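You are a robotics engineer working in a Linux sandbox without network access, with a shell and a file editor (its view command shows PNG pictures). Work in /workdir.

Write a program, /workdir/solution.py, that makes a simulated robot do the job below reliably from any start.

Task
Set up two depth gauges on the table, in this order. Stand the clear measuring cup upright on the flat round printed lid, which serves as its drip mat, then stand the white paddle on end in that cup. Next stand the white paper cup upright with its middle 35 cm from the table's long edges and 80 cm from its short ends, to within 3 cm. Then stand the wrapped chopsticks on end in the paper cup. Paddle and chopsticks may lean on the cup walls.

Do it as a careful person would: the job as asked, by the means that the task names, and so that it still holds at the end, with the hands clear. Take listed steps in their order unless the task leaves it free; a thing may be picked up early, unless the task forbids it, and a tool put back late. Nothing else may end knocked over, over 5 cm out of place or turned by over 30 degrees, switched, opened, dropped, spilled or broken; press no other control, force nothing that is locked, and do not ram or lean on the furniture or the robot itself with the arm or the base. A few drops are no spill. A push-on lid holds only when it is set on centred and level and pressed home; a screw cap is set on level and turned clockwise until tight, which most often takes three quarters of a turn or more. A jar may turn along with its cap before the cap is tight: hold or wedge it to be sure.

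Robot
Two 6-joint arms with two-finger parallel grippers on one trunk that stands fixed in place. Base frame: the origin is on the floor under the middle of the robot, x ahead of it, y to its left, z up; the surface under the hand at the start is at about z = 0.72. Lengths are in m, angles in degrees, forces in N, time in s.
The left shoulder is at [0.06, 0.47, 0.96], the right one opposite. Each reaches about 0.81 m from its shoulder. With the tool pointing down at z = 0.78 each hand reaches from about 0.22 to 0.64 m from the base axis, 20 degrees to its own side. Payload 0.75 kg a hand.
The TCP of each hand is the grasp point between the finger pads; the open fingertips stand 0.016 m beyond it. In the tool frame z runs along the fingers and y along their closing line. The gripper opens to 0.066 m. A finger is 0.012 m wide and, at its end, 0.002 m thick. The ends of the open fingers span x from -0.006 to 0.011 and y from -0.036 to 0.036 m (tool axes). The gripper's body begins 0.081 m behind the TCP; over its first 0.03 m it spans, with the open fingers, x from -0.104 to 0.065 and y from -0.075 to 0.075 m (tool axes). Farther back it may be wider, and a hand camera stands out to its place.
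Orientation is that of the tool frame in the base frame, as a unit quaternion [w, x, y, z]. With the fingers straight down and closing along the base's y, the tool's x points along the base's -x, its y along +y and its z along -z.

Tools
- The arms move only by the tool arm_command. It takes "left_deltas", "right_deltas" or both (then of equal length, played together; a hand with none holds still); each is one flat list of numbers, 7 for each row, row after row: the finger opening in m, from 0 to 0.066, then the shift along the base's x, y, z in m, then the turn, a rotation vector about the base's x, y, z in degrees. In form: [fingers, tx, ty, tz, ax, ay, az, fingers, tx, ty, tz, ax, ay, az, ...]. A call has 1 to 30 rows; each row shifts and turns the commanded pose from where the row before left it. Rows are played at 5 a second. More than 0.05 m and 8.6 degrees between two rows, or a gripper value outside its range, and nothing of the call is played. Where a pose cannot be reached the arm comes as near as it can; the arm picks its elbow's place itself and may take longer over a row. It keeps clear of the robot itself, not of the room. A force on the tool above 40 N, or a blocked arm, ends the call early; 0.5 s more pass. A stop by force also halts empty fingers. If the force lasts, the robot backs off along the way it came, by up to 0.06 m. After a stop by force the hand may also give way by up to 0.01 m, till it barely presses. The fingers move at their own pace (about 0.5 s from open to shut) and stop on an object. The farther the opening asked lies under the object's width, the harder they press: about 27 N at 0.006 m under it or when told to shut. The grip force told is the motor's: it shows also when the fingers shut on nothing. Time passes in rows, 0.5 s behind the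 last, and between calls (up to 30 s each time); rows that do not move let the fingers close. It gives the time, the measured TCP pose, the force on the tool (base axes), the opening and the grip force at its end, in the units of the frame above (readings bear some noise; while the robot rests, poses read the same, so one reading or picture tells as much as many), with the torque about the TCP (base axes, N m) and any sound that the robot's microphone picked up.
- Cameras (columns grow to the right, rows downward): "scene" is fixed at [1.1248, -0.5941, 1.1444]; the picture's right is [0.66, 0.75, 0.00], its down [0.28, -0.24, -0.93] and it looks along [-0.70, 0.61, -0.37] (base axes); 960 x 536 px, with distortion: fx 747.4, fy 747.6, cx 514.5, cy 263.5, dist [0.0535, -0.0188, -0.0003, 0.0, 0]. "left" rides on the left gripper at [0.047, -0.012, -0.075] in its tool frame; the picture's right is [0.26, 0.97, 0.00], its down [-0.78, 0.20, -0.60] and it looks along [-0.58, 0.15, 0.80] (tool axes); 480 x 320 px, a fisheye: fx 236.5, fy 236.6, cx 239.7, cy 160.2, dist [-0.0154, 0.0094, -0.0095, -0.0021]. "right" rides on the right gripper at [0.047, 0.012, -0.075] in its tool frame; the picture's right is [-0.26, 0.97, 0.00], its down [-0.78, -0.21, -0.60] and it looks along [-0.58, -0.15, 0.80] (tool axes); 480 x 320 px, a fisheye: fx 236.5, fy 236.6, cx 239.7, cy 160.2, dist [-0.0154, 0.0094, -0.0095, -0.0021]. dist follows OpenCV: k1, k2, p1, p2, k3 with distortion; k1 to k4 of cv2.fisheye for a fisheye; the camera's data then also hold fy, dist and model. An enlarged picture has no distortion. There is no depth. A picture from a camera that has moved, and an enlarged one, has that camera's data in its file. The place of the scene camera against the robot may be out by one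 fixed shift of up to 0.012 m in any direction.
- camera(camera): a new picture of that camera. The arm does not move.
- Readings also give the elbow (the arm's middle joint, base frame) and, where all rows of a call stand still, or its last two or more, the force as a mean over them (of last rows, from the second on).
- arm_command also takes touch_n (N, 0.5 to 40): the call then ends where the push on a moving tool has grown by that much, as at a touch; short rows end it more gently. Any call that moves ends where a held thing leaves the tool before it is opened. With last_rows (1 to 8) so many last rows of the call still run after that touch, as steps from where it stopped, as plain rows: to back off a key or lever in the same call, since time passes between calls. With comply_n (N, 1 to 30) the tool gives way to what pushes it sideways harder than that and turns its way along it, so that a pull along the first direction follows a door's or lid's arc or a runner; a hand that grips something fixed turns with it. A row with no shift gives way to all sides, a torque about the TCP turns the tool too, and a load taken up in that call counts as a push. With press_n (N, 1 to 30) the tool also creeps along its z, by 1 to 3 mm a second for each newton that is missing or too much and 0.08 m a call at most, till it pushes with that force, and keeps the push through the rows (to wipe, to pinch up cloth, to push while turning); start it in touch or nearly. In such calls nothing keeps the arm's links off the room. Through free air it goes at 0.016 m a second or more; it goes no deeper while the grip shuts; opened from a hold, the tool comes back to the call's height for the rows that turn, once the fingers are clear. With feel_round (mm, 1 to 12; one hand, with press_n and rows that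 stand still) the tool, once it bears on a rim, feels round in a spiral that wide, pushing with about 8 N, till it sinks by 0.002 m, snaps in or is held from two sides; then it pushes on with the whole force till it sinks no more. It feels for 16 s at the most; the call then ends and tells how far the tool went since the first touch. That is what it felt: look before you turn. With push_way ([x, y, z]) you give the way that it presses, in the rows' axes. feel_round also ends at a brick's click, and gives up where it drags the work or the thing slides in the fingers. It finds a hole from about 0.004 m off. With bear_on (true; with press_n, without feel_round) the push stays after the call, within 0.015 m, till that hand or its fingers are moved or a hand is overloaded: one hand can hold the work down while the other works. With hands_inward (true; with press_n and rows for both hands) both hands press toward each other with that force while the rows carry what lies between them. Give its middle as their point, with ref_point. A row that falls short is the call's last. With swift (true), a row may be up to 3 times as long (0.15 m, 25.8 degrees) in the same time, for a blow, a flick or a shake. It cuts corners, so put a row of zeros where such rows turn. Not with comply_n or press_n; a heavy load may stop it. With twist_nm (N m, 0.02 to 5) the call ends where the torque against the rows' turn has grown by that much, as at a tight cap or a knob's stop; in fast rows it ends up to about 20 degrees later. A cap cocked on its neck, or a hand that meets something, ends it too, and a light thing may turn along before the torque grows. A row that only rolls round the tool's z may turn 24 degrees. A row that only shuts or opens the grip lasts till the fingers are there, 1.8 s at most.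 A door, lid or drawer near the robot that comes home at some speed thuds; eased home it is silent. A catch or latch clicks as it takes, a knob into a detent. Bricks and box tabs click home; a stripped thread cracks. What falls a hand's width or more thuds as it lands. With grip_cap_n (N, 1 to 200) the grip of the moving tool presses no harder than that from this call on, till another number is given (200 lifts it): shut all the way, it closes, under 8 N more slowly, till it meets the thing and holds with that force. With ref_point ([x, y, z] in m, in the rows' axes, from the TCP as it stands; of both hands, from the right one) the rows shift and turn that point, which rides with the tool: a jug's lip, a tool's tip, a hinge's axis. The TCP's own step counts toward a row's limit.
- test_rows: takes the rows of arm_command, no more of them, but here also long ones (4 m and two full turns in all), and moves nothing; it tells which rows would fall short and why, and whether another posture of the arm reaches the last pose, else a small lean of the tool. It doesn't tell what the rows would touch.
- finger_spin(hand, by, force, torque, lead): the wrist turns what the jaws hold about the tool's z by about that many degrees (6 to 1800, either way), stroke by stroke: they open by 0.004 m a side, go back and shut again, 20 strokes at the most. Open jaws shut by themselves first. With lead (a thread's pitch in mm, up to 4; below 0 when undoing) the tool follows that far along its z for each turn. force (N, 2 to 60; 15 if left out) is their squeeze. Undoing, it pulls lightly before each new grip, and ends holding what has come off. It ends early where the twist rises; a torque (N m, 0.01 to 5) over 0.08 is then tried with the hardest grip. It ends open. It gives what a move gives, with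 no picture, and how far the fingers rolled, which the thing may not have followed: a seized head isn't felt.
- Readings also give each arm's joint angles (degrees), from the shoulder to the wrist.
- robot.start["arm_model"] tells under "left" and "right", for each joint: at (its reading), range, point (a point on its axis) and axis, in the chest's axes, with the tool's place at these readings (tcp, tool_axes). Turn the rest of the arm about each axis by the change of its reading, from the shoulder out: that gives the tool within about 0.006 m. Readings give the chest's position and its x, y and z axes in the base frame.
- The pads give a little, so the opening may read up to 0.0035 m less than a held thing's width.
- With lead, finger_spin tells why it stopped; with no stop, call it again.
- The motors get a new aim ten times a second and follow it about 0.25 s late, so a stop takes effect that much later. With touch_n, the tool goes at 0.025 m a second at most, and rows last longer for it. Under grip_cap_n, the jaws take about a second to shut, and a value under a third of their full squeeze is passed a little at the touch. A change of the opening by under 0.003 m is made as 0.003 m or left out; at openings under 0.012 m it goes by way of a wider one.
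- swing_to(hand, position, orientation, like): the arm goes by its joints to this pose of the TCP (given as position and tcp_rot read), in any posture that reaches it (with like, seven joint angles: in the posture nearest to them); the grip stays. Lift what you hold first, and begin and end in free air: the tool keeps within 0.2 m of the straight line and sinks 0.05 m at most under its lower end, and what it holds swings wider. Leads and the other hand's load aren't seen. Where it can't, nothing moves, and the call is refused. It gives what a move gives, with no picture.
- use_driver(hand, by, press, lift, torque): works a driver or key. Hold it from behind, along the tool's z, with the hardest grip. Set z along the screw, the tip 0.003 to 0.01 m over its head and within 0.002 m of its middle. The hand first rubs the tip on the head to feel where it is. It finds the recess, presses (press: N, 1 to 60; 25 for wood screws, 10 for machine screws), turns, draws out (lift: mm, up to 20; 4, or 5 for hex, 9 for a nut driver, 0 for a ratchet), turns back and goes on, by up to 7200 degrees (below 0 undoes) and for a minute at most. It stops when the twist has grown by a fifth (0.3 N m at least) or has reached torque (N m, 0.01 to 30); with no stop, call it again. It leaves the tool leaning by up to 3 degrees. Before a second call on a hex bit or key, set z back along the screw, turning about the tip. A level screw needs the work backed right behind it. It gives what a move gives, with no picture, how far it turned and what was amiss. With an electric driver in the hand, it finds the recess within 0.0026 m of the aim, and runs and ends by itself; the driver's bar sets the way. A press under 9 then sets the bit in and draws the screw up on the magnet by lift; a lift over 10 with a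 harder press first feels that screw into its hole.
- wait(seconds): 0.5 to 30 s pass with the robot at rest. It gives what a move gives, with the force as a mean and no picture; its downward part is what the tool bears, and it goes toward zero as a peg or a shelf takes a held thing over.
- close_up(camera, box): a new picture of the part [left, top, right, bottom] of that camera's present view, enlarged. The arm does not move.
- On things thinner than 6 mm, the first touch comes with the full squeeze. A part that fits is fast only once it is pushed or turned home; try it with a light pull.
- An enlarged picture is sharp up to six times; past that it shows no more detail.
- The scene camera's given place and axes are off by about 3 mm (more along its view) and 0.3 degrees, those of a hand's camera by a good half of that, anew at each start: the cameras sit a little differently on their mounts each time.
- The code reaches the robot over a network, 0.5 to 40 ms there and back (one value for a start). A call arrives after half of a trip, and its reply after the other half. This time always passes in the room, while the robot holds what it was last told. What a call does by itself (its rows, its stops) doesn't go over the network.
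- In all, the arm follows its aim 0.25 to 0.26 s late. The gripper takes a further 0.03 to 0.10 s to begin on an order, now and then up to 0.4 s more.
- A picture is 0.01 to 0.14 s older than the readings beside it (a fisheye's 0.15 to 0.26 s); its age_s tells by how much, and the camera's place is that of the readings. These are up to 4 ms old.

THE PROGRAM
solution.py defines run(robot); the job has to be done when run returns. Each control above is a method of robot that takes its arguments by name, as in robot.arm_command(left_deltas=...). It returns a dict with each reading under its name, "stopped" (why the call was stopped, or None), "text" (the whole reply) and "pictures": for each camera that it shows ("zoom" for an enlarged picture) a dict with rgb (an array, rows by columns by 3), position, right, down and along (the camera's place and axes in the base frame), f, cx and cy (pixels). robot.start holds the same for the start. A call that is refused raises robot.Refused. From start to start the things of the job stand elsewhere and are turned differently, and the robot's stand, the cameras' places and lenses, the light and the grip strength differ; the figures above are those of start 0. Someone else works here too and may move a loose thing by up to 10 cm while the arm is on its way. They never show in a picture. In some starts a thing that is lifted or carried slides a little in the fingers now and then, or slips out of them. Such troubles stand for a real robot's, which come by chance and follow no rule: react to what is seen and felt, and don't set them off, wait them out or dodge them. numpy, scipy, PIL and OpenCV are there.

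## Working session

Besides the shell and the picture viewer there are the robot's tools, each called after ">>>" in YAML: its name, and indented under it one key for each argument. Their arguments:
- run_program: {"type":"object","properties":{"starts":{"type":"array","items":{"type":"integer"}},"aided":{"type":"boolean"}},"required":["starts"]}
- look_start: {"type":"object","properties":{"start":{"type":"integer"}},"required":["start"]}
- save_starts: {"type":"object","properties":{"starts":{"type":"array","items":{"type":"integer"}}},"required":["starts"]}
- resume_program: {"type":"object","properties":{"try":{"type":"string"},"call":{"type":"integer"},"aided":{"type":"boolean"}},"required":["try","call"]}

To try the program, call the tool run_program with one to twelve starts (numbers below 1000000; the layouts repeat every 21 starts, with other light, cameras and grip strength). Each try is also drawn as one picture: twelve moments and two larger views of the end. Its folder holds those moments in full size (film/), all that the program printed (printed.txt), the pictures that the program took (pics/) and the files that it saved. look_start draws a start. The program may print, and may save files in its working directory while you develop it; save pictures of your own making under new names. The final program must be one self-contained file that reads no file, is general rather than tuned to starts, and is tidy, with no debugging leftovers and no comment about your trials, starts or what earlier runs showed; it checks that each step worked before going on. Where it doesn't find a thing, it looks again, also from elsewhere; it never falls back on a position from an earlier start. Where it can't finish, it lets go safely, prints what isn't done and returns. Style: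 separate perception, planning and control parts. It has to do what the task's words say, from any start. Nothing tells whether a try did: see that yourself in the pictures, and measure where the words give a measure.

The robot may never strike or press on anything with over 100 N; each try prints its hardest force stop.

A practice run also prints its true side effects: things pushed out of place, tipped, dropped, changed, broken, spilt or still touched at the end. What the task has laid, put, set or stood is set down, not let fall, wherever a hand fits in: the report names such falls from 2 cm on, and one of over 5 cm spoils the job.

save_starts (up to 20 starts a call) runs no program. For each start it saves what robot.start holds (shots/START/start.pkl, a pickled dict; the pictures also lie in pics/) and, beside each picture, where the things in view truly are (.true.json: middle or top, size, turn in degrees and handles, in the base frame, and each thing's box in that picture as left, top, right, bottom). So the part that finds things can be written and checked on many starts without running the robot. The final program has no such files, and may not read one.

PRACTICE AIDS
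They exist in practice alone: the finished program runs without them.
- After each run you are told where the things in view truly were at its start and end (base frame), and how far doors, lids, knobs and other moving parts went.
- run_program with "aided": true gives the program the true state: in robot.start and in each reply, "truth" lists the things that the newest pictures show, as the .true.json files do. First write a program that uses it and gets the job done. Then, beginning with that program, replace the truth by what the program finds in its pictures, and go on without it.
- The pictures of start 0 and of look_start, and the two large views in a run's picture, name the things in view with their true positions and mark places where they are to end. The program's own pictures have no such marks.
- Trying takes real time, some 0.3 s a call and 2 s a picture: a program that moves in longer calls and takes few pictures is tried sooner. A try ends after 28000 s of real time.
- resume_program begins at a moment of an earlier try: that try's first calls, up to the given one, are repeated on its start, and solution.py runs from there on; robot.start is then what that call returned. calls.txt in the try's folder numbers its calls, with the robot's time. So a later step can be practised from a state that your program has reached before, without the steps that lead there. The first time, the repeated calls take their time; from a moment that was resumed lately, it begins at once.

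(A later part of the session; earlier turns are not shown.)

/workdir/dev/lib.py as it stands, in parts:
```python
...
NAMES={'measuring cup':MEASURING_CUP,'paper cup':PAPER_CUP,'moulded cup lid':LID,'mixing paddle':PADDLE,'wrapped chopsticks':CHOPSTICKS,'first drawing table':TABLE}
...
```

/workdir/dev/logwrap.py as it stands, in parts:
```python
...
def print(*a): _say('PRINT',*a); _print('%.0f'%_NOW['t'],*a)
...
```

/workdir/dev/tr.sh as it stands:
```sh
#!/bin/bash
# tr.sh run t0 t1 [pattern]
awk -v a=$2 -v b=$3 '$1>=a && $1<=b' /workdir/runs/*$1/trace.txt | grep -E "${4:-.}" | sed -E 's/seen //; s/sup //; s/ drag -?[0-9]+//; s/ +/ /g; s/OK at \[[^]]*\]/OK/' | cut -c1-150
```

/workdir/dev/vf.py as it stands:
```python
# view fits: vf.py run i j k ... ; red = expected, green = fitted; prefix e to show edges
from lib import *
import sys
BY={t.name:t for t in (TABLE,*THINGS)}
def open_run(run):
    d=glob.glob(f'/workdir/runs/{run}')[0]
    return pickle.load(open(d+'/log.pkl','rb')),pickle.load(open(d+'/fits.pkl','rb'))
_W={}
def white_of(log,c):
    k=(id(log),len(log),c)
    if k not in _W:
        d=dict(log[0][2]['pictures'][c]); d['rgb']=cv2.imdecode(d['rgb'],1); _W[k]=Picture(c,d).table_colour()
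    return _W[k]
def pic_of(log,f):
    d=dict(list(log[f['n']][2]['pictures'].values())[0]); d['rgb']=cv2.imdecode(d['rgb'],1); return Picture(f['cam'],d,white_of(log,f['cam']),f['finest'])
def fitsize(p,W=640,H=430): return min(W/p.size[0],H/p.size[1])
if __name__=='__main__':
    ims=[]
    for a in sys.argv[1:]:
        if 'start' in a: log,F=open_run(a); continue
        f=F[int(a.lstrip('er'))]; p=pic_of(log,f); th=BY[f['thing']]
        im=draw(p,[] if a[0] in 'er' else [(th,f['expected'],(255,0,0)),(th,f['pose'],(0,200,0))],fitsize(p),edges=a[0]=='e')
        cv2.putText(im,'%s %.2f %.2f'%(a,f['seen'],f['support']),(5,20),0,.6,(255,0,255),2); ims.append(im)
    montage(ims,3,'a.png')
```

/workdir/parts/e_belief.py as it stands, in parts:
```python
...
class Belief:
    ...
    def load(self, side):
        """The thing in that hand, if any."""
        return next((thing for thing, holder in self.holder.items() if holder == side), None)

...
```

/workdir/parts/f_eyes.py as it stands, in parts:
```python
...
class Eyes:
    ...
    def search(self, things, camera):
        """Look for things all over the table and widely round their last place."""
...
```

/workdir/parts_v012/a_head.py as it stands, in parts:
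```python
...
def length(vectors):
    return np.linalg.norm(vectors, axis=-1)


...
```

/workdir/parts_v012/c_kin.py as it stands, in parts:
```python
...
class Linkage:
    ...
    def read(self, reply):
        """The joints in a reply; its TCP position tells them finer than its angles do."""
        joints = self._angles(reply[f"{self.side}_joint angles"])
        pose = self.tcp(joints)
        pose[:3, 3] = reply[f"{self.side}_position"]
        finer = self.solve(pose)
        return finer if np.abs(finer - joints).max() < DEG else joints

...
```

>>> run_program:
  starts: [127,128,129,130,131,132,133,134,135,136,137,139]
  aided: true

```text
start 127: the program ran to its end; ended at 293 s after 193 calls; force stops 0; side effects: none; picture: runs/019_start127/film.png
truly, at the start (base frame, m): measuring cup middle [0.761, -0.482, 0.765], turned 34.0 degrees; moulded cup lid middle [0.624, -0.145, 0.722], turned -155.0 degrees; mixing paddle middle [0.602, 0.266, 0.724], turned 34.0 degrees; beaker top [0.761, -0.482, 0.724], turned 34.0 degrees; paper cup middle [0.514, -0.272, 0.773], turned -1.0 degrees; wrapped chopsticks middle [0.338, 0.261, 0.722], turned -136.0 degrees; line cup top [0.514, -0.272, 0.724], turned -1.0 degrees
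truly, at the end (base frame, m): measuring cup middle [0.625, -0.14, 0.77], turned 48.0 degrees; moulded cup lid middle [0.624, -0.145, 0.722], turned -155.0 degrees; mixing paddle middle [0.659, -0.128, 0.825], turned -160.0 degrees; beaker top [0.625, -0.14, 0.729], turned 48.0 degrees; paper cup middle [0.501, -0.103, 0.773], turned 34.0 degrees; first drawing table top [0.5, -0.1, 0.72], turned -180.0 degrees; wrapped chopsticks middle [0.498, -0.073, 0.813], turned -85.0 degrees; line cup top [0.501, -0.103, 0.724], turned 34.0 degrees
36 Setback: lost sight of the measuring cup.

start 128: the program ran to its end; ended at 301 s after 196 calls; force stops 0; side effects: none; picture: runs/019_start128/film.png
truly, at the start (base frame, m): measuring cup middle [0.678, -0.451, 0.765], turned 57.0 degrees; moulded cup lid middle [0.471, -0.278, 0.722], turned -172.0 degrees; mixing paddle middle [0.678, 0.221, 0.724], turned -72.0 degrees; beaker top [0.678, -0.451, 0.724], turned 57.0 degrees; paper cup middle [0.331, -0.278, 0.773], turned -70.0 degrees; first drawing table top [0.45, -0.1, 0.72], turned -180.0 degrees; wrapped chopsticks middle [0.311, 0.286, 0.722], turned -64.0 degrees; line cup top [0.331, -0.278, 0.724], turned -70.0 degrees; soup spoon middle [0.604, -0.6, 0.726], turned 180.0 degrees
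truly, at the end (base frame, m): measuring cup middle [0.474, -0.276, 0.77], turned 109.0 degrees; moulded cup lid middle [0.47, -0.278, 0.722], turned -172.0 degrees; mixing paddle middle [0.499, -0.304, 0.824], turned 132.0 degrees; beaker top [0.474, -0.276, 0.729], turned 109.0 degrees; paper cup middle [0.45, -0.096, 0.773], turned -9.0 degrees; first drawing table top [0.45, -0.1, 0.72], turned -180.0 degrees; wrapped chopsticks middle [0.45, -0.065, 0.813], turned 83.0 degrees; line cup top [0.45, -0.096, 0.724], turned -9.0 degrees
237 Setback: the chopsticks slipped out of the fingers.

start 129: the program ran to its end; ended at 299 s after 195 calls; force stops 0; side effects: none; picture: runs/019_start129/film.png
truly, at the start (base frame, m): measuring cup middle [0.59, -0.469, 0.765], turned -179.0 degrees; moulded cup lid middle [0.663, -0.19, 0.722], turned 163.0 degrees; mixing paddle middle [0.546, 0.153, 0.724], turned -64.0 degrees; beaker top [0.59, -0.469, 0.724], turned -179.0 degrees; paper cup middle [0.265, -0.357, 0.773], turned 92.0 degrees; first drawing table top [0.5, -0.05, 0.72], turned -180.0 degrees; wrapped chopsticks middle [0.411, 0.116, 0.722], turned 89.0 degrees; line cup top [0.265, -0.357, 0.724], turned 92.0 degrees
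truly, at the end (base frame, m): measuring cup middle [0.66, -0.194, 0.77], turned -73.0 degrees; moulded cup lid middle [0.663, -0.191, 0.722], turned 163.0 degrees; mixing paddle middle [0.652, -0.23, 0.825], turned 78.0 degrees; beaker top [0.66, -0.194, 0.729], turned -73.0 degrees; paper cup middle [0.507, -0.055, 0.773], turned -148.0 degrees; first drawing table top [0.5, -0.05, 0.72], turned -180.0 degrees; wrapped chopsticks middle [0.506, -0.025, 0.813], turned 86.0 degrees; line cup top [0.507, -0.055, 0.724], turned -148.0 degrees
35 Setback: lost sight of the measuring cup.

start 130: the program ran to its end; ended at 310 s after 196 calls; force stops 0; side effects: none; picture: runs/019_start130/film.png
truly, at the start (base frame, m): measuring cup middle [0.522, -0.457, 0.765], turned -25.0 degrees; moulded cup lid middle [0.532, -0.187, 0.722], turned 44.0 degrees; mixing paddle middle [0.487, 0.085, 0.724], turned -120.0 degrees; beaker top [0.522, -0.457, 0.724], turned -25.0 degrees; paper cup middle [0.336, -0.307, 0.773], turned 99.0 degrees; first drawing table top [0.5, -0.05, 0.72], turned -180.0 degrees; wrapped chopsticks middle [0.284, 0.222, 0.722], turned 10.0 degrees; line cup top [0.336, -0.307, 0.724], turned 99.0 degrees
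truly, at the end (base frame, m): measuring cup middle [0.535, -0.188, 0.77], turned -14.0 degrees; moulded cup lid middle [0.533, -0.187, 0.722], turned 44.0 degrees; mixing paddle middle [0.572, -0.185, 0.824], turned -176.0 degrees; beaker top [0.535, -0.188, 0.729], turned -14.0 degrees; paper cup middle [0.5, -0.045, 0.773], turned 27.0 degrees; first drawing table top [0.5, -0.05, 0.72], turned -180.0 degrees; wrapped chopsticks middle [0.498, -0.014, 0.813], turned 94.0 degrees; line cup top [0.5, -0.045, 0.724], turned 27.0 degrees; soup spoon middle [0.505, -0.55, 0.726], turned 180.0 degrees
152 Setback: the paddle slipped out of the fingers.

start 131: the program ran to its end; ended at 307 s after 215 calls; force stops 0; side effects: none; picture: runs/019_start131/film.png
truly, at the start (base frame, m): measuring cup middle [0.475, -0.308, 0.765], turned 118.0 degrees; moulded cup lid middle [0.429, -0.149, 0.722], turned -172.0 degrees; mixing paddle middle [0.583, 0.153, 0.724], turned 159.0 degrees; beaker top [0.475, -0.308, 0.724], turned 118.0 degrees; paper cup middle [0.293, -0.37, 0.773], turned 90.0 degrees; first drawing table top [0.55, -0.05, 0.72], turned -180.0 degrees; wrapped chopsticks middle [0.336, 0.146, 0.722], turned 118.0 degrees; line cup top [0.293, -0.37, 0.724], turned 90.0 degrees; soup spoon middle [0.512, -0.55, 0.726], turned 180.0 degrees
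truly, at the end (base frame, m): measuring cup middle [0.429, -0.148, 0.77], turned 146.0 degrees; moulded cup lid middle [0.43, -0.148, 0.722], turned -172.0 degrees; mixing paddle middle [0.394, -0.135, 0.824], turned -20.0 degrees; beaker top [0.429, -0.148, 0.729], turned 146.0 degrees; paper cup middle [0.549, -0.05, 0.773], turned -4.0 degrees; first drawing table top [0.55, -0.05, 0.72], turned -180.0 degrees; wrapped chopsticks middle [0.543, -0.02, 0.813], turned -79.0 degrees; line cup top [0.549, -0.05, 0.724], turned -4.0 degrees; soup spoon middle [0.512, -0.55, 0.726], turned 180.0 degrees
33 Setback: lost sight of the measuring cup.

start 132: the program ran to its end; ended at 275 s after 199 calls; force stops 0; side effects: none; picture: runs/019_start132/film.png
truly, at the start (base frame, m): measuring cup middle [0.442, -0.348, 0.765], turned -21.0 degrees; moulded cup lid middle [0.536, -0.175, 0.722], turned -115.0 degrees; mixing paddle middle [0.577, 0.274, 0.724], turned -132.0 degrees; beaker top [0.442, -0.348, 0.724], turned -21.0 degrees; paper cup middle [0.259, -0.239, 0.773], turned 89.0 degrees; first drawing table top [0.5, -0.05, 0.72], turned 180.0 degrees; wrapped chopsticks middle [0.319, 0.211, 0.722], turned -61.0 degrees; line cup top [0.259, -0.239, 0.724], turned 89.0 degrees; soup spoon middle [0.464, -0.55, 0.726], turned 180.0 degrees
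truly, at the end (base frame, m): measuring cup middle [0.543, -0.176, 0.77], turned -32.0 degrees; moulded cup lid middle [0.536, -0.175, 0.722], turned -115.0 degrees; mixing paddle middle [0.578, -0.187, 0.824], turned 162.0 degrees; beaker top [0.543, -0.176, 0.729], turned -32.0 degrees; paper cup middle [0.499, -0.046, 0.773], turned -16.0 degrees; first drawing table top [0.5, -0.05, 0.72], turned 180.0 degrees; wrapped chopsticks middle [0.503, -0.015, 0.813], turned 83.0 degrees; line cup top [0.499, -0.046, 0.724], turned -16.0 degrees; soup spoon middle [0.464, -0.55, 0.726], turned 180.0 degrees

start 133: the program ran to its end; ended at 237 s after 157 calls; force stops 0; side effects: none; picture: runs/019_start133/film.png
truly, at the start (base frame, m): measuring cup middle [0.651, -0.198, 0.765], turned 114.0 degrees; moulded cup lid middle [0.473, -0.207, 0.722], turned 97.0 degrees; mixing paddle middle [0.7, 0.246, 0.724], turned 49.0 degrees; beaker top [0.651, -0.198, 0.724], turned 114.0 degrees; paper cup middle [0.327, -0.308, 0.773], turned -175.0 degrees; first drawing table top [0.6, -0.05, 0.72], turned 180.0 degrees; wrapped chopsticks middle [0.448, 0.303, 0.722], turned 39.0 degrees; line cup top [0.327, -0.308, 0.724], turned -175.0 degrees; soup spoon middle [0.544, -0.55, 0.726], turned 180.0 degrees
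truly, at the end (base frame, m): measuring cup middle [0.472, -0.207, 0.77], turned 47.0 degrees; moulded cup lid middle [0.473, -0.207, 0.722], turned 97.0 degrees; mixing paddle middle [0.445, -0.182, 0.824], turned -43.0 degrees; beaker top [0.472, -0.207, 0.729], turned 47.0 degrees; paper cup middle [0.602, -0.048, 0.773], turned 120.0 degrees; first drawing table top [0.6, -0.05, 0.72], turned 180.0 degrees; wrapped chopsticks middle [0.572, -0.039, 0.813], turned -16.0 degrees; line cup top [0.602, -0.048, 0.724], turned 120.0 degrees; soup spoon middle [0.544, -0.55, 0.726], turned 180.0 degrees

start 134: the program ran to its end; ended at 308 s after 192 calls; force stops 0; side effects: none; picture: runs/019_start134/film.png
truly, at the start (base frame, m): measuring cup middle [0.641, -0.374, 0.765], turned -171.0 degrees; moulded cup lid middle [0.692, -0.175, 0.722], turned 143.0 degrees; mixing paddle middle [0.616, 0.09, 0.724], turned -99.0 degrees; beaker top [0.641, -0.374, 0.724], turned -171.0 degrees; paper cup middle [0.412, -0.284, 0.773], turned -14.0 degrees; first drawing table top [0.55, 0.0, 0.72], turned -180.0 degrees; wrapped chopsticks middle [0.385, 0.263, 0.722], turned -46.0 degrees; line cup top [0.412, -0.284, 0.724], turned -14.0 degrees
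truly, at the end (base frame, m): measuring cup middle [0.687, -0.179, 0.77], turned 171.0 degrees; moulded cup lid middle [0.694, -0.172, 0.722], turned 143.0 degrees; mixing paddle middle [0.681, -0.216, 0.824], turned 81.0 degrees; beaker top [0.687, -0.179, 0.729], turned 171.0 degrees; paper cup middle [0.546, 0.0, 0.773], turned 77.0 degrees; first drawing table top [0.55, 0.0, 0.72], turned -180.0 degrees; wrapped chopsticks middle [0.575, -0.009, 0.813], turned 165.0 degrees; line cup top [0.546, 0.0, 0.724], turned 77.0 degrees

start 135: the program ran to its end; ended at 259 s after 166 calls; force stops 0; side effects: none; picture: runs/019_start135/film.png
truly, at the start (base frame, m): measuring cup middle [0.693, -0.469, 0.765], turned 8.0 degrees; moulded cup lid middle [0.685, -0.231, 0.722], turned -156.0 degrees; mixing paddle middle [0.555, 0.137, 0.724], turned 70.0 degrees; beaker top [0.693, -0.469, 0.724], turned 8.0 degrees; paper cup middle [0.299, -0.287, 0.773], turned -94.0 degrees; first drawing table top [0.55, -0.1, 0.72], turned 180.0 degrees; wrapped chopsticks middle [0.278, 0.268, 0.722], turned 86.0 degrees; line cup top [0.299, -0.287, 0.724], turned -94.0 degrees
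truly, at the end (base frame, m): measuring cup middle [0.682, -0.235, 0.77], turned 5.0 degrees; moulded cup lid middle [0.685, -0.231, 0.722], turned -156.0 degrees; mixing paddle middle [0.671, -0.27, 0.825], turned 72.0 degrees; beaker top [0.682, -0.235, 0.729], turned 5.0 degrees; paper cup middle [0.552, -0.096, 0.773], turned -179.0 degrees; first drawing table top [0.55, -0.1, 0.72], turned 180.0 degrees; wrapped chopsticks middle [0.546, -0.066, 0.813], turned -83.0 degrees; line cup top [0.552, -0.096, 0.724], turned -179.0 degrees

start 136: the program ran to its end; ended at 299 s after 199 calls; force stops 0; side effects: none; picture: runs/019_start136/film.png
truly, at the start (base frame, m): measuring cup middle [0.666, -0.506, 0.765], turned -25.0 degrees; moulded cup lid middle [0.577, -0.312, 0.722], turned 132.0 degrees; mixing paddle middle [0.532, 0.204, 0.724], turned -169.0 degrees; beaker top [0.666, -0.506, 0.724], turned -25.0 degrees; paper cup middle [0.409, -0.263, 0.773], turned 44.0 degrees; first drawing table top [0.5, -0.15, 0.72], turned -180.0 degrees; wrapped chopsticks middle [0.296, 0.011, 0.722], turned -159.0 degrees; line cup top [0.409, -0.263, 0.724], turned 44.0 degrees; soup spoon middle [0.567, -0.65, 0.726], turned 180.0 degrees
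truly, at the end (base frame, m): measuring cup middle [0.582, -0.313, 0.77], turned -6.0 degrees; moulded cup lid middle [0.579, -0.313, 0.722], turned 132.0 degrees; mixing paddle middle [0.611, -0.335, 0.825], turned 143.0 degrees; beaker top [0.582, -0.313, 0.729], turned -6.0 degrees; paper cup middle [0.499, -0.149, 0.773], turned 64.0 degrees; first drawing table top [0.5, -0.15, 0.72], turned -180.0 degrees; wrapped chopsticks middle [0.473, -0.132, 0.813], turned -28.0 degrees; line cup top [0.499, -0.149, 0.724], turned 64.0 degrees

start 137: the program ran to its end; ended at 336 s after 208 calls; force stops 0; side effects: none; picture: runs/019_start137/film.png
truly, at the start (base frame, m): measuring cup middle [0.636, -0.433, 0.765], turned -135.0 degrees; moulded cup lid middle [0.631, -0.193, 0.722], turned -135.0 degrees; mixing paddle middle [0.697, 0.262, 0.724], turned -66.0 degrees; beaker top [0.636, -0.433, 0.724], turned -135.0 degrees; paper cup middle [0.283, -0.26, 0.773], turned 96.0 degrees; first drawing table top [0.5, -0.05, 0.72], turned 180.0 degrees; wrapped chopsticks middle [0.314, 0.215, 0.722], turned -153.0 degrees; line cup top [0.283, -0.26, 0.724], turned 96.0 degrees; soup spoon middle [0.527, -0.55, 0.726], turned 180.0 degrees
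truly, at the end (base frame, m): measuring cup middle [0.634, -0.19, 0.77], turned -94.0 degrees; moulded cup lid middle [0.631, -0.193, 0.722], turned -135.0 degrees; mixing paddle middle [0.622, -0.225, 0.824], turned 71.0 degrees; beaker top [0.634, -0.19, 0.729], turned -94.0 degrees; paper cup middle [0.503, -0.047, 0.773], turned 9.0 degrees; first drawing table top [0.5, -0.05, 0.72], turned 180.0 degrees; wrapped chopsticks middle [0.472, -0.047, 0.813], turned -7.0 degrees; line cup top [0.503, -0.047, 0.724], turned 9.0 degrees; soup spoon middle [0.527, -0.55, 0.726], turned 180.0 degrees
275 Setback: the chopsticks slipped out of the fingers.

start 139: the program ran to its end; ended at 298 s after 196 calls; force stops 0; side effects: none; picture: runs/019_start139/film.png
truly, at the start (base frame, m): measuring cup middle [0.736, -0.306, 0.765], turned 13.0 degrees; moulded cup lid middle [0.62, -0.105, 0.722], turned -124.0 degrees; mixing paddle middle [0.692, 0.201, 0.724], turned 117.0 degrees; beaker top [0.736, -0.306, 0.724], turned 13.0 degrees; paper cup middle [0.329, -0.356, 0.773], turned -10.0 degrees; first drawing table top [0.45, 0.0, 0.72], turned 180.0 degrees; wrapped chopsticks middle [0.383, 0.095, 0.722], turned 9.0 degrees; line cup top [0.329, -0.356, 0.724], turned -10.0 degrees; soup spoon middle [0.555, -0.545, 0.726], turned 180.0 degrees
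truly, at the end (base frame, m): measuring cup middle [0.62, -0.104, 0.77], turned 45.0 degrees; moulded cup lid middle [0.619, -0.105, 0.722], turned -124.0 degrees; mixing paddle middle [0.608, -0.139, 0.824], turned 70.0 degrees; beaker top [0.62, -0.104, 0.729], turned 45.0 degrees; paper cup middle [0.445, 0.002, 0.773], turned -46.0 degrees; first drawing table top [0.45, 0.0, 0.72], turned 180.0 degrees; wrapped chopsticks middle [0.442, -0.029, 0.813], turned 89.0 degrees; line cup top [0.445, 0.002, 0.724], turned -46.0 degrees; soup spoon middle [0.555, -0.545, 0.726], turned 180.0 degrees
34 Setback: lost sight of the measuring cup.
```

```bash
cd /workdir/dev && cat > health.py <<'E'
from vf import *
import os,re
for d in sorted(glob.glob('../runs/%s*'%sys.argv[1])):
    log=pickle.load(open(d+'/log.pkl','rb')); tr=open(d+'/trace.txt').read().split('\n'); out=[]
    held={}; cur=None; th=None
    for l in tr:
        m=re.match(r' *([\d.]+) #(\d+) +(.*)',l)
        if not m: continue
        if m[3].startswith('PLAN') and 'none' not in m[3]: th=m[3].split()[2][:5]
        if re.match(r'fingers . 0 ->',m[3]): cur=th
        held[int(m[2])]=cur
        if re.match(r'fingers . 0\.0[24]',m[3]): cur=None
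        e=re.search(r'(fit\d+ .. \w+) .*(OK|INCUP).* err \[(.*?)\]',m[3])
        if e and float(m[1])>30 and length(np.float64(e[3].split()))>13: out.append('%s %s err[%s]'%(m[1],e[1],e[3]))
    last={}; t=0
    for i,(n,kw,r) in enumerate(log):
        t=r.get('t',t)
        for x in r.get('truth',[]):
            if x['name'] in list(NAMES)+['soup spoon'] and 'centre' in x:
                c=np.array(x['centre']); o=last.get(x['name'])
                if o is not None and length(c-o[0])>.005 and not any(held.get(k) and held[k] in x['name'] for k in range(o[1],i+1)):
                    out.append('%.0f MOVE %s %s tilt %s'%(t,x['name'][-9:],np.round((c-o[0])*1000).astype(int),x['tilt']))
                last[x['name']]=(c,i)
    print(d[8:],'; '.join(out)[:600])
E
python3 health.py 019
```

```text
019_start127 36 MOVE uring cup [-25  76   0] tilt 0
019_start128 135.6 fit73 rw chopst err[4.4 -14.5 1.3]; 210.2 fit138 rw chopst err[-11.0 -13.1 1.8]
019_start129 35 MOVE uring cup [-40  51   0] tilt 0
019_start130 
019_start131 33 MOVE uring cup [-91  41   0] tilt 0
019_start132 85.8 fit49 sw paddle err[-10.4 -11.6 1.4]
019_start133 70.6 fit40 sw paper err[12.6 3.3 1.0]; 227.6 fit154 sw paddle err[22.7 16.2 2.3]; 236.6 fit159 sw paddle err[22.6 16.1 2.3]
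019_start134 114.8 fit62 lw measur err[-7.3 16.0 1.2]; 127.8 fit68 lw measur err[-6.0 17.4 1.6]; 127.8 fit70 sw paddle err[3.2 -12.9 0.4]
019_start135 
019_start136 152.2 fit72 lw paper err[1.6 -20.6 2.1]
019_start137 54.1 fit14 sz paper err[-16.1 -6.0 -0.6]; 166.9 fit88 rw measur err[12.1 -5.9 2.2]
019_start139 42.9 fit18 sw paper err[12.2 16.3 1.6]; 42.9 fit26 sz measur err[8.2 16.2 1.3]; 73.4 fit44 rw paddle err[-2.0 23.2 -1.9]; 86.8 fit55 sz paper err[10.9 9.1 1.6]; 34 MOVE uring cup [-19 -67   0] tilt 0
```

View /workdir/runs/019_start139/film.png

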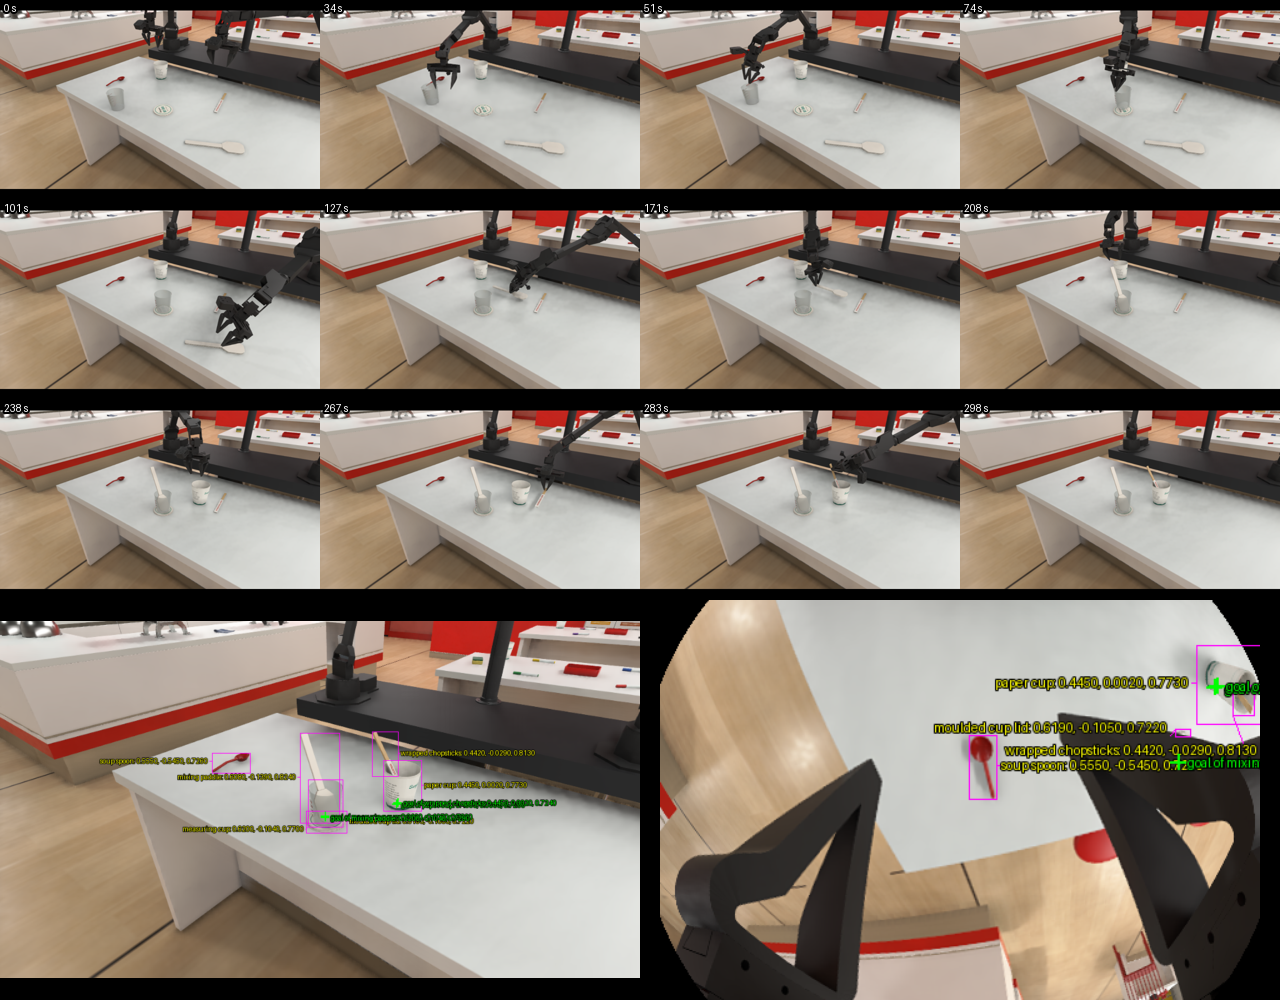

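```bash
cd /workdir/dev && ./tr.sh 019_start133 100 240 'paddle|SEARCH'; ./tr.sh 019_start139 0 90 'paper|table|measur' | head -50
```

```text
 106.6 #71 fit57 lw paddle 0.78 0.82 sur 1 tint 1.00 [1 -0 -1 1 0 -0] OK yaw -36 elev -71.6 err [3.2 1.5 -3.8] tilt 108.3/108
 106.6 #72 fit59 sw paddle 0.99 0.77 sur 2 tint 1.00 [-4 1 0 2 -1 1] OK yaw -36 elev -71.8 err [2.8 2.1 -2.9] tilt 108.2/108
 114.3 #76 fit64 lw paddle 0.78 0.87 sur 0 tint 1.00 [1 -0 -1 0 -0 -0] OK yaw -41 elev -68.7 err [3.5 1.7 -3.1] tilt 111.3/111
 114.3 #77 fit66 sw paddle 0.98 0.78 sur 2 tint 1.00 [-2 1 1 1 -1 1] OK yaw -41 elev -68.7 err [2.9 2.1 -2.5] tilt 111.3/111
 127.9 #86 fit78 lw paddle 0.27 0.84 sur 9 tint 1.00 [0 -5 -0 60 -0 6]
 127.9 #87 fit79 lz paddle 0.38 0.71 sur 0 tint 1.00 [0 -0 1 -4 0 0] INCUP at [0.448 -0.178 0.826] yaw -42 elev -58.3 err [2.5 3.6 1.7] tilt 121.7/122
 127.9 #88 fit83 sw paddle 0.48 0.76 sur 0 tint 1.00 [1 -4 -0 4 -0 3] INCUP at [0.452 -0.174 0.826] yaw -52 elev -58.3 err [7.4 8.1 1.7] tilt 58.3/122
 176.4 #119 fit112 sw paddle 0.23 0.52 sur 1 tint 0.75 [1 1 3 9 2 -0]
 176.4 #120 fit113 sz paddle 0.17 0.81 sur 2 tint 0.75 [0 -4 4 9 1 2]
 227.6 #154 fit154 sw paddle 0.45 0.98 sur 3 tint 0.75 [1 11 5 6 2 -8] INCUP at [0.468 -0.166 0.826] yaw -72 elev -58.3 err [22.7 16.2 2.3] tilt 58.3/
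 236.6 #157 fit159 sw paddle 0.47 0.93 sur 1 tint 1.00 [-1 1 1 2 1 -1] INCUP at [0.468 -0.166 0.826] yaw -72 elev -58.3 err [22.6 16.1 2.3] tilt 121.7
 236.6 #157 END paddle at [0.468 -0.166 0.826] yaw -72 elev -58.3 err [22.6 16.1 2.3] tilt 121.7/122
 4.2 #2 fit0 lw table 0.35 0.94 sur 3 tint 0.00 [-68 10 -20 3 -2 -1] OK err [5.0 -8.2 0.0] tilt 0.0/None sd [18 15]
 7.4 #4 fit1 rw table 0.44 0.96 sur 1 tint 0.00 [-18 6 -6 -0 0 2] OK err [3.5 -4.1 0.0] tilt 0.0/None sd [6 8]
 11.3 #6 fit2 lw table 0.57 0.97 sur 0 tint 0.00 [4 4 -1 0 -0 -0] OK err [4.2 -1.3 0.0] tilt 0.0/None sd [6 7]
 15.3 #8 fit3 rw table 0.56 0.97 sur 0 tint 0.00 [3 -1 -1 -0 -0 -0] OK err [4.1 -1.7 0.0] tilt 0.0/None sd [6 6]
 18.3 #10 fit4 lw table 0.55 0.99 sur 1 tint 0.00 [0 0 3 -0 0 -0] OK err [4.2 -0.2 0.0] tilt 0.0/None sd [6 6]
 21.4 #12 fit5 rw table 0.52 0.99 sur 0 tint 0.00 [-2 0 -1 -0 0 0] OK err [4.3 -0.0 0.0] tilt 0.0/None sd [6 5]
 21.4 #14 fit6 sz paper 1.00 0.90 sur 8 tint 1.00 [13 -0 9 -0 0 -0] OK err [17.3 15.0 -0.1] tilt 0.0/0
 21.4 #16 fit8 sz measur 1.00 0.88 sur 1 tint 1.00 [5 -0 3 0 -0 -0] OK err [10.8 11.1 1.1] tilt 0.0/0
 21.4 #18 SEARCH scene ['paper cup', 'lid', 'measuring cup', 'paddle', 'chopsticks'] missing [] 6.6s
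 21.4 #18 TODO ['measuring cup', 'paddle', 'paper cup', 'chopsticks']
 21.4 #18 PLAN right measuring cup -> lid hold [0.010 0.036 0.082] z [0.57 0.42 -0.70] skew [-0 -0 -0] cost 2.5 0.0s
 33.7 #20 fit11 rw table 0.29 0.84 sur 0 tint 0.00 [-3 2 -1 0 0 -0] OK err [2.9 0.1 0.0] tilt 0.0/None sd [5 5]
 33.7 #20 fit14 rw measur 0.74 0.30 sur 3 tint 1.00 [-6 -8 -3 -0 -0 0]
 33.7 #21 fit15 rz measur 1.00 0.23 sur 1 tint 1.00 [-9 -3 2 0 0 -0]
 33.7 #22 fit16 sw measur 1.00 0.18 sur 6 tint 1.00 [-8 -14 0 -0 0 -0]
 33.7 #23 fit17 sz measur 1.00 0.24 sur 5 tint 1.00 [9 -13 -0 -0 -0 -0]
 33.7 #23 PRINT Setback: lost sight of the measuring cup.
 42.9 #26 fit18 sw paper 1.00 0.95 sur 0 tint 1.00 [-0 0 0 -0 0 -0] OK err [12.2 16.3 1.6] tilt 0.0/0
 42.9 #26 fit20 sw measur 1.00 0.18 sur 5 tint 1.00 [10 -12 -0 0 -0 -0]
 42.9 #27 fit21 sz measur 1.00 0.21 sur 6 tint 1.00 [-9 -15 0 -0 0 -0]
 42.9 #28 fit24 sw measur 1.00 0.19 sur 6 tint 1.00 [-9 -14 0 0 0 -0]
 42.9 #29 fit25 sz measur 1.00 0.21 sur 6 tint 1.00 [-9 -15 0 -0 0 -0]
 42.9 #30 fit26 sz measur 1.00 0.89 sur 1 tint 1.00 [3 0 3 0 -0 0] OK err [8.2 16.2 1.3] tilt 0.0/0
 42.9 #30 SEARCH scene ['measuring cup'] missing [] 1.2s
 42.9 #30 TODO ['measuring cup', 'paddle', 'paper cup', 'chopsticks']
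 42.9 #30 PLAN right measuring cup -> lid hold [-0.036 -0.010 0.082] z [0.50 -0.09 -0.86] skew [0 -0 0] cost 1.5 0.1s
 50.1 #32 fit27 rw table 0.38 0.42 sur 0 tint 0.00 [1 0 -1 -0 -0 0]
 50.1 #32 fit28 rw measur 0.61 0.85 sur 4 tint 1.00 [-17 -1 4 -0 -0 -0] OK err [4.7 8.3 1.1] tilt 0.0/0
 50.1 #33 fit29 sw measur 1.00 0.82 sur 0 tint 1.00 [1 0 -0 0 -0 0] OK err [4.8 8.4 1.1] tilt 0.0/0
 54.6 #36 fit30 rw table 0.37 0.52 sur 1 tint 0.00 [-0 1 2 0 0 0]
 54.6 #36 fit31 rw measur 0.55 0.82 sur 0 tint 1.00 [-1 0 -0 0 -0 -0] OK err [4.6 7.9 1.1] tilt 0.0/0
 54.6 #37 fit32 sw measur 1.00 0.85 sur 0 tint 1.00 [1 -0 0 0 -0 0] OK err [4.7 8.0 1.1] tilt 0.0/0
 65.6 #44 fit33 rw table 0.50 0.69 sur 2 tint 0.00 [0 1 -0 0 -0 0]
 65.6 #44 fit34 rw measur 0.59 0.79 sur 1 tint 1.00 [5 -5 3 -5 -3 1] OK err [8.4 4.7 2.1] tilt 5.7/3
 65.6 #45 fit35 sw measur 0.94 0.84 sur 1 tint 1.00 [-1 8 -1 3 0 2] OK err [5.4 6.5 1.1] tilt 3.8/3
 70.3 #47 fit36 rw table 0.34 0.49 sur 2 tint 0.00 [-4 -2 -1 -0 0 0]
 70.3 #47 fit38 rw measur 0.58 0.90 sur 0 tint 1.00 [-0 4 -2 2 0 0] OK err [3.5 5.8 1.0] tilt 0.9/0
 70.3 #49 fit41 sw measur 0.94 0.79 sur 1 tint 1.00 [-1 -7 1 -1 0 -4] OK err [6.4 2.6 1.6] tilt 0.3/0
 73.4 #51 fit43 rw table 0.32 0.45 sur 0 tint 0.00 [1 -1 -0 -0 -0 0]
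 73.4 #51 fit45 rw measur 0.61 0.81 sur 0 tint 1.00 [-0 -1 0 -1 0 0] OK err [6.4 2.4 0.2] tilt 0.4/0
 73.4 #53 fit48 sw measur 0.93 0.72 sur 0 tint 1.00 [-0 -1 -1 -0 1 -1] OK err [5.8 2.2 0.2] tilt 0.4/0
 86.8 #62 fit50 rw table 0.37 1.00 sur 1 tint 0.00 [2 0 -0 -0 -0 0] OK err [0.1 4.9 0.0] tilt 0.0/None sd [4 5]
 86.8 #62 fit53 rw measur 0.51 1.00 sur 1 tint 0.88 [-0 3 1 0 -0 0] OK err [4.3 2.0 1.0] tilt 0.0/0
 86.8 #63 fit54 sw paper 0.65 0.59 sur 8 tint 0.50 [-20 -3 -0 0 -0 -0]
 86.8 #64 fit55 sz paper 0.42 0.77 sur 0 tint 0.50 [-1 -1 0 0 0 0] OK err [10.9 9.1 1.6] tilt 0.0/0
 86.8 #64 fit57 sw measur 1.00 0.90 sur 0 tint 1.00 [0 -3 -0 0 0 0] OK err [5.5 1.8 1.0] tilt 0.0/0
 86.8 #64 TODO ['paddle', 'paper cup', 'chopsticks']
 86.8 #64 PLAN left paddle -> table (relay) hold [0.019 -0.000 0.017] z [0.36 -0.44 -0.82] skew [-7 -0 -10] cost 10.4 0.2s
```

```bash
cd /workdir && ls && cat dev/build.sh && wc -l parts/*.py && cat parts/a_head.py parts/b_things.py
```

```text
dev
parts
parts_v007
parts_v010
parts_v012
pics
runs
shots
solution.py
start0
#!/bin/bash
cd /workdir
if [ "$1" = final ]; then cat parts/*.py > solution.py; else cat parts/*.py dev/logwrap.py $1 > solution.py; fi
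python3 -c "import ast;ast.parse(open('/workdir/solution.py').read())" && wc -l solution.py
  114 parts/a_head.py
  118 parts/b_things.py
   65 parts/c_kin.py
  253 parts/d_picture.py
  211 parts/e_belief.py
  155 parts/f_eyes.py
  349 parts/g_plan.py
  155 parts/h_arm.py
  253 parts/i_job.py
 1673 total
"""Set up two depth gauges: a paddle in a measuring cup on a lid, and chopsticks
in a paper cup in the middle of the table.

Perception fits the things' outlines to the edges in pictures. Every fit feeds one
Kalman filter, which holds the things' poses and the errors of arms and cameras.
Planning chooses grasps and clear paths. Control plays them on the soft arms.
The job does the steps in their order and checks each one by sight.

Poses are 4 x 4 matrices, lengths are in metres and angles in radians.
"""
from collections import Counter, namedtuple
from contextlib import suppress
from enum import IntEnum
from functools import cached_property
from itertools import chain, product

import cv2
import numpy as np
from scipy.ndimage import binary_fill_holes
from scipy.spatial import KDTree
from scipy.spatial.transform import Rotation

SIDES = ("left", "right")
CAMERAS = ("scene", *SIDES)
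X, Y, Z = 0, 1, 2
DEG = np.pi / 180
TABLE_Z = 0.72


class Setback(Exception):
    """An action did not work out; the step has to look again and start over."""


def other_side(side):
    return SIDES[1 - SIDES.index(side)]


# ======================================================================================
# Geometry
# ======================================================================================

def shift(x=0.0, y=0.0, z=0.0):
    """Translation(s); the arguments broadcast."""
    offset = np.stack(np.broadcast_arrays(x, y, z), -1)
    pose = np.tile(np.eye(4), offset.shape[:-1] + (1, 1))
    pose[..., :3, 3] = offset
    return pose


def turn(axis, angle):
    """Rotation(s) about a coordinate axis."""
    pose = np.tile(np.eye(4), np.shape(angle) + (1, 1))
    i, j = (axis + 1) % 3, (axis + 2) % 3
    pose[..., i, i] = pose[..., j, j] = np.cos(angle)
    pose[..., j, i] = np.sin(angle)
    pose[..., i, j] = -np.sin(angle)
    return pose


def nudge(step):
    """Pose(s) from six numbers each: a shift and a rotation vector."""
    step = np.asarray(step, float)
    pose = shift(step[..., 0], step[..., 1], step[..., 2])
    pose[..., :3, :3] = Rotation.from_rotvec(step[..., 3:]).as_matrix()
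    return pose


def step_between(start, end):
    """The six numbers with start @ nudge(step) == end."""
    change = np.linalg.inv(start) @ end
    return np.r_[change[:3, 3], Rotation.from_matrix(change[:3, :3]).as_rotvec()]


def moved(pose, points):
    """Points (n x 3) carried by pose(s)."""
    return points @ np.swapaxes(pose[..., :3, :3], -1, -2) + pose[..., None, :3, 3]


def length(vectors):
    return np.linalg.norm(vectors, axis=-1)


def unit(vectors):
    return vectors / (length(vectors)[..., None] + 1e-12)


def heading(vector):
    return np.arctan2(vector[..., 1], vector[..., 0])


def lowest(points):
    return points[points[:, Z].argmin()]


def grid(*axes):
    """All combinations of the values, as one array for each axis."""
    return [values.ravel() for values in np.meshgrid(*axes, indexing="ij")]


def scatter(shifts, degrees, pivot=np.eye(4)):
    """Covariance of a pose's nudge, from standard deviations along and about a pivot's axes."""
    axes = pivot[:3, :3].T
    ways = np.block([[axes, np.zeros((3, 3))], [np.cross(pivot[:3, 3], axes), axes]])
    ways *= np.r_[shifts, np.multiply(degrees, DEG)][:, None]
    return ways.T @ ways


def ring(radius, z, count):
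    """Points on a level circle, and its tangents there."""
    angle = np.linspace(0, 2 * np.pi, count, endpoint=False)
    cos, sin = np.cos(angle), np.sin(angle)
    return np.c_[radius * cos, radius * sin, np.full(count, z)], np.c_[-sin, cos, 0 * cos]


# ======================================================================================
# The things. outline(eye) gives points and tangents of the edges seen from a place,
# body holds points all over a thing, and tinted those that bear its telling tint.
# The fingers come down on it with its opening, and read within grip_widths on it.
# ======================================================================================

class Cup:
    """An open cone; its origin is the middle of its foot."""
    is_round = True
    floor = 0.004
    opening, grip_widths = 0.028, (0.0005, 0.012)

    def __init__(self, name, foot, top, height, tint):
        self.name, self.foot, self.top, self.height, self.tint = name, foot, top, height, tint
        self.slope = np.arctan2(top - foot, height)
        self.body = np.vstack([ring(self.radius_at(z), z, 12)[0] for z in (0, height / 2, height)])
        band = ring(foot, 0.004, 24)[0]
        self.tinted = band[band[:, X] > foot / 2]

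    def radius_at(self, z):
        return self.foot + (self.top - self.foot) * z / self.height

    def outline(self, eye):
        toward = unit(eye * [1, 1, 0])
        grazing = self.radius_at(eye[Z]) / (length(eye[:2]) + 1e-9)
        rim, foot = ring(self.top, self.height, 56), ring(self.foot, 0, 40)
        near = foot[0] @ toward > grazing * self.foot
        points, tangents = [rim[0], foot[0][near]], [rim[1], foot[1][near]]
        if abs(grazing) < 1:
            z = np.linspace(0.05, 0.95, 18) * self.height
            for angle in heading(eye) + np.arccos(grazing) * np.array([-1, 1]):
                line = np.c_[np.outer(self.radius_at(z), [np.cos(angle), np.sin(angle)]), z]
                points.append(line)
                tangents.append(np.tile(unit(line[1] - line[0]), (len(z), 1)))
        return np.vstack(points), np.vstack(tangents)


class Lid:
    """A flat disc with a printed ring; its origin is the middle of its underside."""
    name, is_round, tint = "lid", True, "green"
    radius, height = 0.05, 0.006
    body = ring(radius, height, 12)[0]
    tinted = ring(0.0393, height, 24)[0]

    def outline(self, eye):
        foot = ring(self.radius, 0, 40)
        near = foot[0] @ eye > self.radius ** 2
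        edges = [ring(radius, self.height, 40) for radius in (0.038, 0.0405, 0.048)]
        edges.append((foot[0][near], foot[1][near]))
        return tuple(np.vstack(part) for part in zip(*edges))


class Stick:
    """A flat thing, mirror-symmetric about its x axis; z runs from 0 to its height."""
    is_round = False
    opening = 0.044

    def __init__(self, name, profile, height, tint, tinted, seams=(), reversible=False):
        self.name, self.height, self.tint = name, height, tint
        self.reversible = reversible    # it can be held by either end and stood on either
        self.half_length, self.half_width = np.max(profile, axis=0)
        handle = 2 * profile[0][1]
        self.grip_widths = (handle - 0.005, handle + 0.005)
        self.tinted = np.linspace([tinted[0], 0, height], [tinted[1], 0, height], 12)
        self.seams = np.transpose(grid(seams, np.linspace(-0.4, 0.4, 6) * handle, 0))
        side = np.c_[profile, np.zeros(len(profile))]
        bends = np.vstack([side * [1, -1, 1], side[::-1]])
        points, tangents = [], []
        for start, way in zip(bends, np.roll(bends, -1, axis=0) - bends):
            count = round(length(way / [0.005, 0.002, 1]))      # the ends weigh more
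            points += [start + way * (i + 0.5) / count for i in range(count)]
            tangents += [unit(way)] * count
        self.border, self.tangents = np.array(points), np.array(tangents)
        self.body = self.border[::5] + [0, 0, height / 2]

    def outline(self, eye):
        facing = np.sum(np.cross(self.tangents, [0, 0, 1]) * (eye - self.border), axis=1) > 0
        upper, lower = facing | (eye[Z] > self.height), facing | (eye[Z] < 0)
        up = np.array([0, 0, self.height])
        points = [self.border[upper] + up, self.border[lower], self.seams + up * (eye[Z] > 0)]
        across = np.tile([0, 1, 0], (len(self.seams), 1))
        return np.vstack(points), np.vstack([self.tangents[upper], self.tangents[lower], across])

    def leaning_poses(self, cup, wall_gap=0.0, rim_gap=0.0):
        """Poses in a cup, all the way round, from the foot of the wall to the opposite rim."""
        azimuth, face, end = grid(np.arange(0, 360, 10), [0, 180], [0] + [180] * self.reversible)
        foot = cup.foot - 0.002 - 0.35 * self.half_width - wall_gap
        lean = np.arctan2(foot + cup.top - 0.007 - rim_gap, cup.height - cup.floor)
        return (turn(Z, azimuth * DEG) @ shift(-foot, 0, cup.floor + self.height * np.sin(lean) / 2)
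                @ turn(Y, lean) @ turn(Z, face * DEG) @ turn(Y, np.pi / 2)
                @ shift(-self.half_length, 0, -self.height / 2) @ turn(Z, end * DEG))


class Table:
    """The table top; its origin is its middle. The edge under the robot's deck is left out."""
    name, height = "table", 0.0
    half_size = np.array([0.35, 0.8])

    def outline(self, eye):
        x, y = self.half_size
        bends = np.array([[0.05 - x, -y, 0], [x, -y, 0], [x, y, 0], [0.05 - x, y, 0]])
        edges = [np.linspace(start, end, 50) for start, end in zip(bends, bends[1:])]
        return np.vstack(edges), np.repeat(unit(np.diff(bends, axis=0)), 50, axis=0)


TABLE, LID = Table(), Lid()
MEASURING_CUP = Cup("measuring cup", foot=0.0322, top=0.0393, height=0.09, tint="clear")
PAPER_CUP = Cup("paper cup", foot=0.0335, top=0.0453, height=0.105, tint="green")
PADDLE = Stick("paddle", [(-0.11, 0.009), (0.03, 0.009), (0.03, 0.0115), (0.05, 0.027),
                          (0.092, 0.027), (0.101, 0.024), (0.107, 0.018), (0.11, 0.009)],
               height=0.008, tint="cream", tinted=(-0.1, 0.1))
CHOPSTICKS = Stick("chopsticks", [(-0.105, 0.006), (-0.025, 0.006), (-0.025, 0.0072),
                                  (0.105, 0.0072)],
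                   height=0.005, tint="wood", tinted=(-0.1, -0.03), seams=[-0.025], reversible=True)
CUPS = (PAPER_CUP, MEASURING_CUP)
THINGS = (PAPER_CUP, LID, MEASURING_CUP, PADDLE, CHOPSTICKS)    # in the order of searching
```

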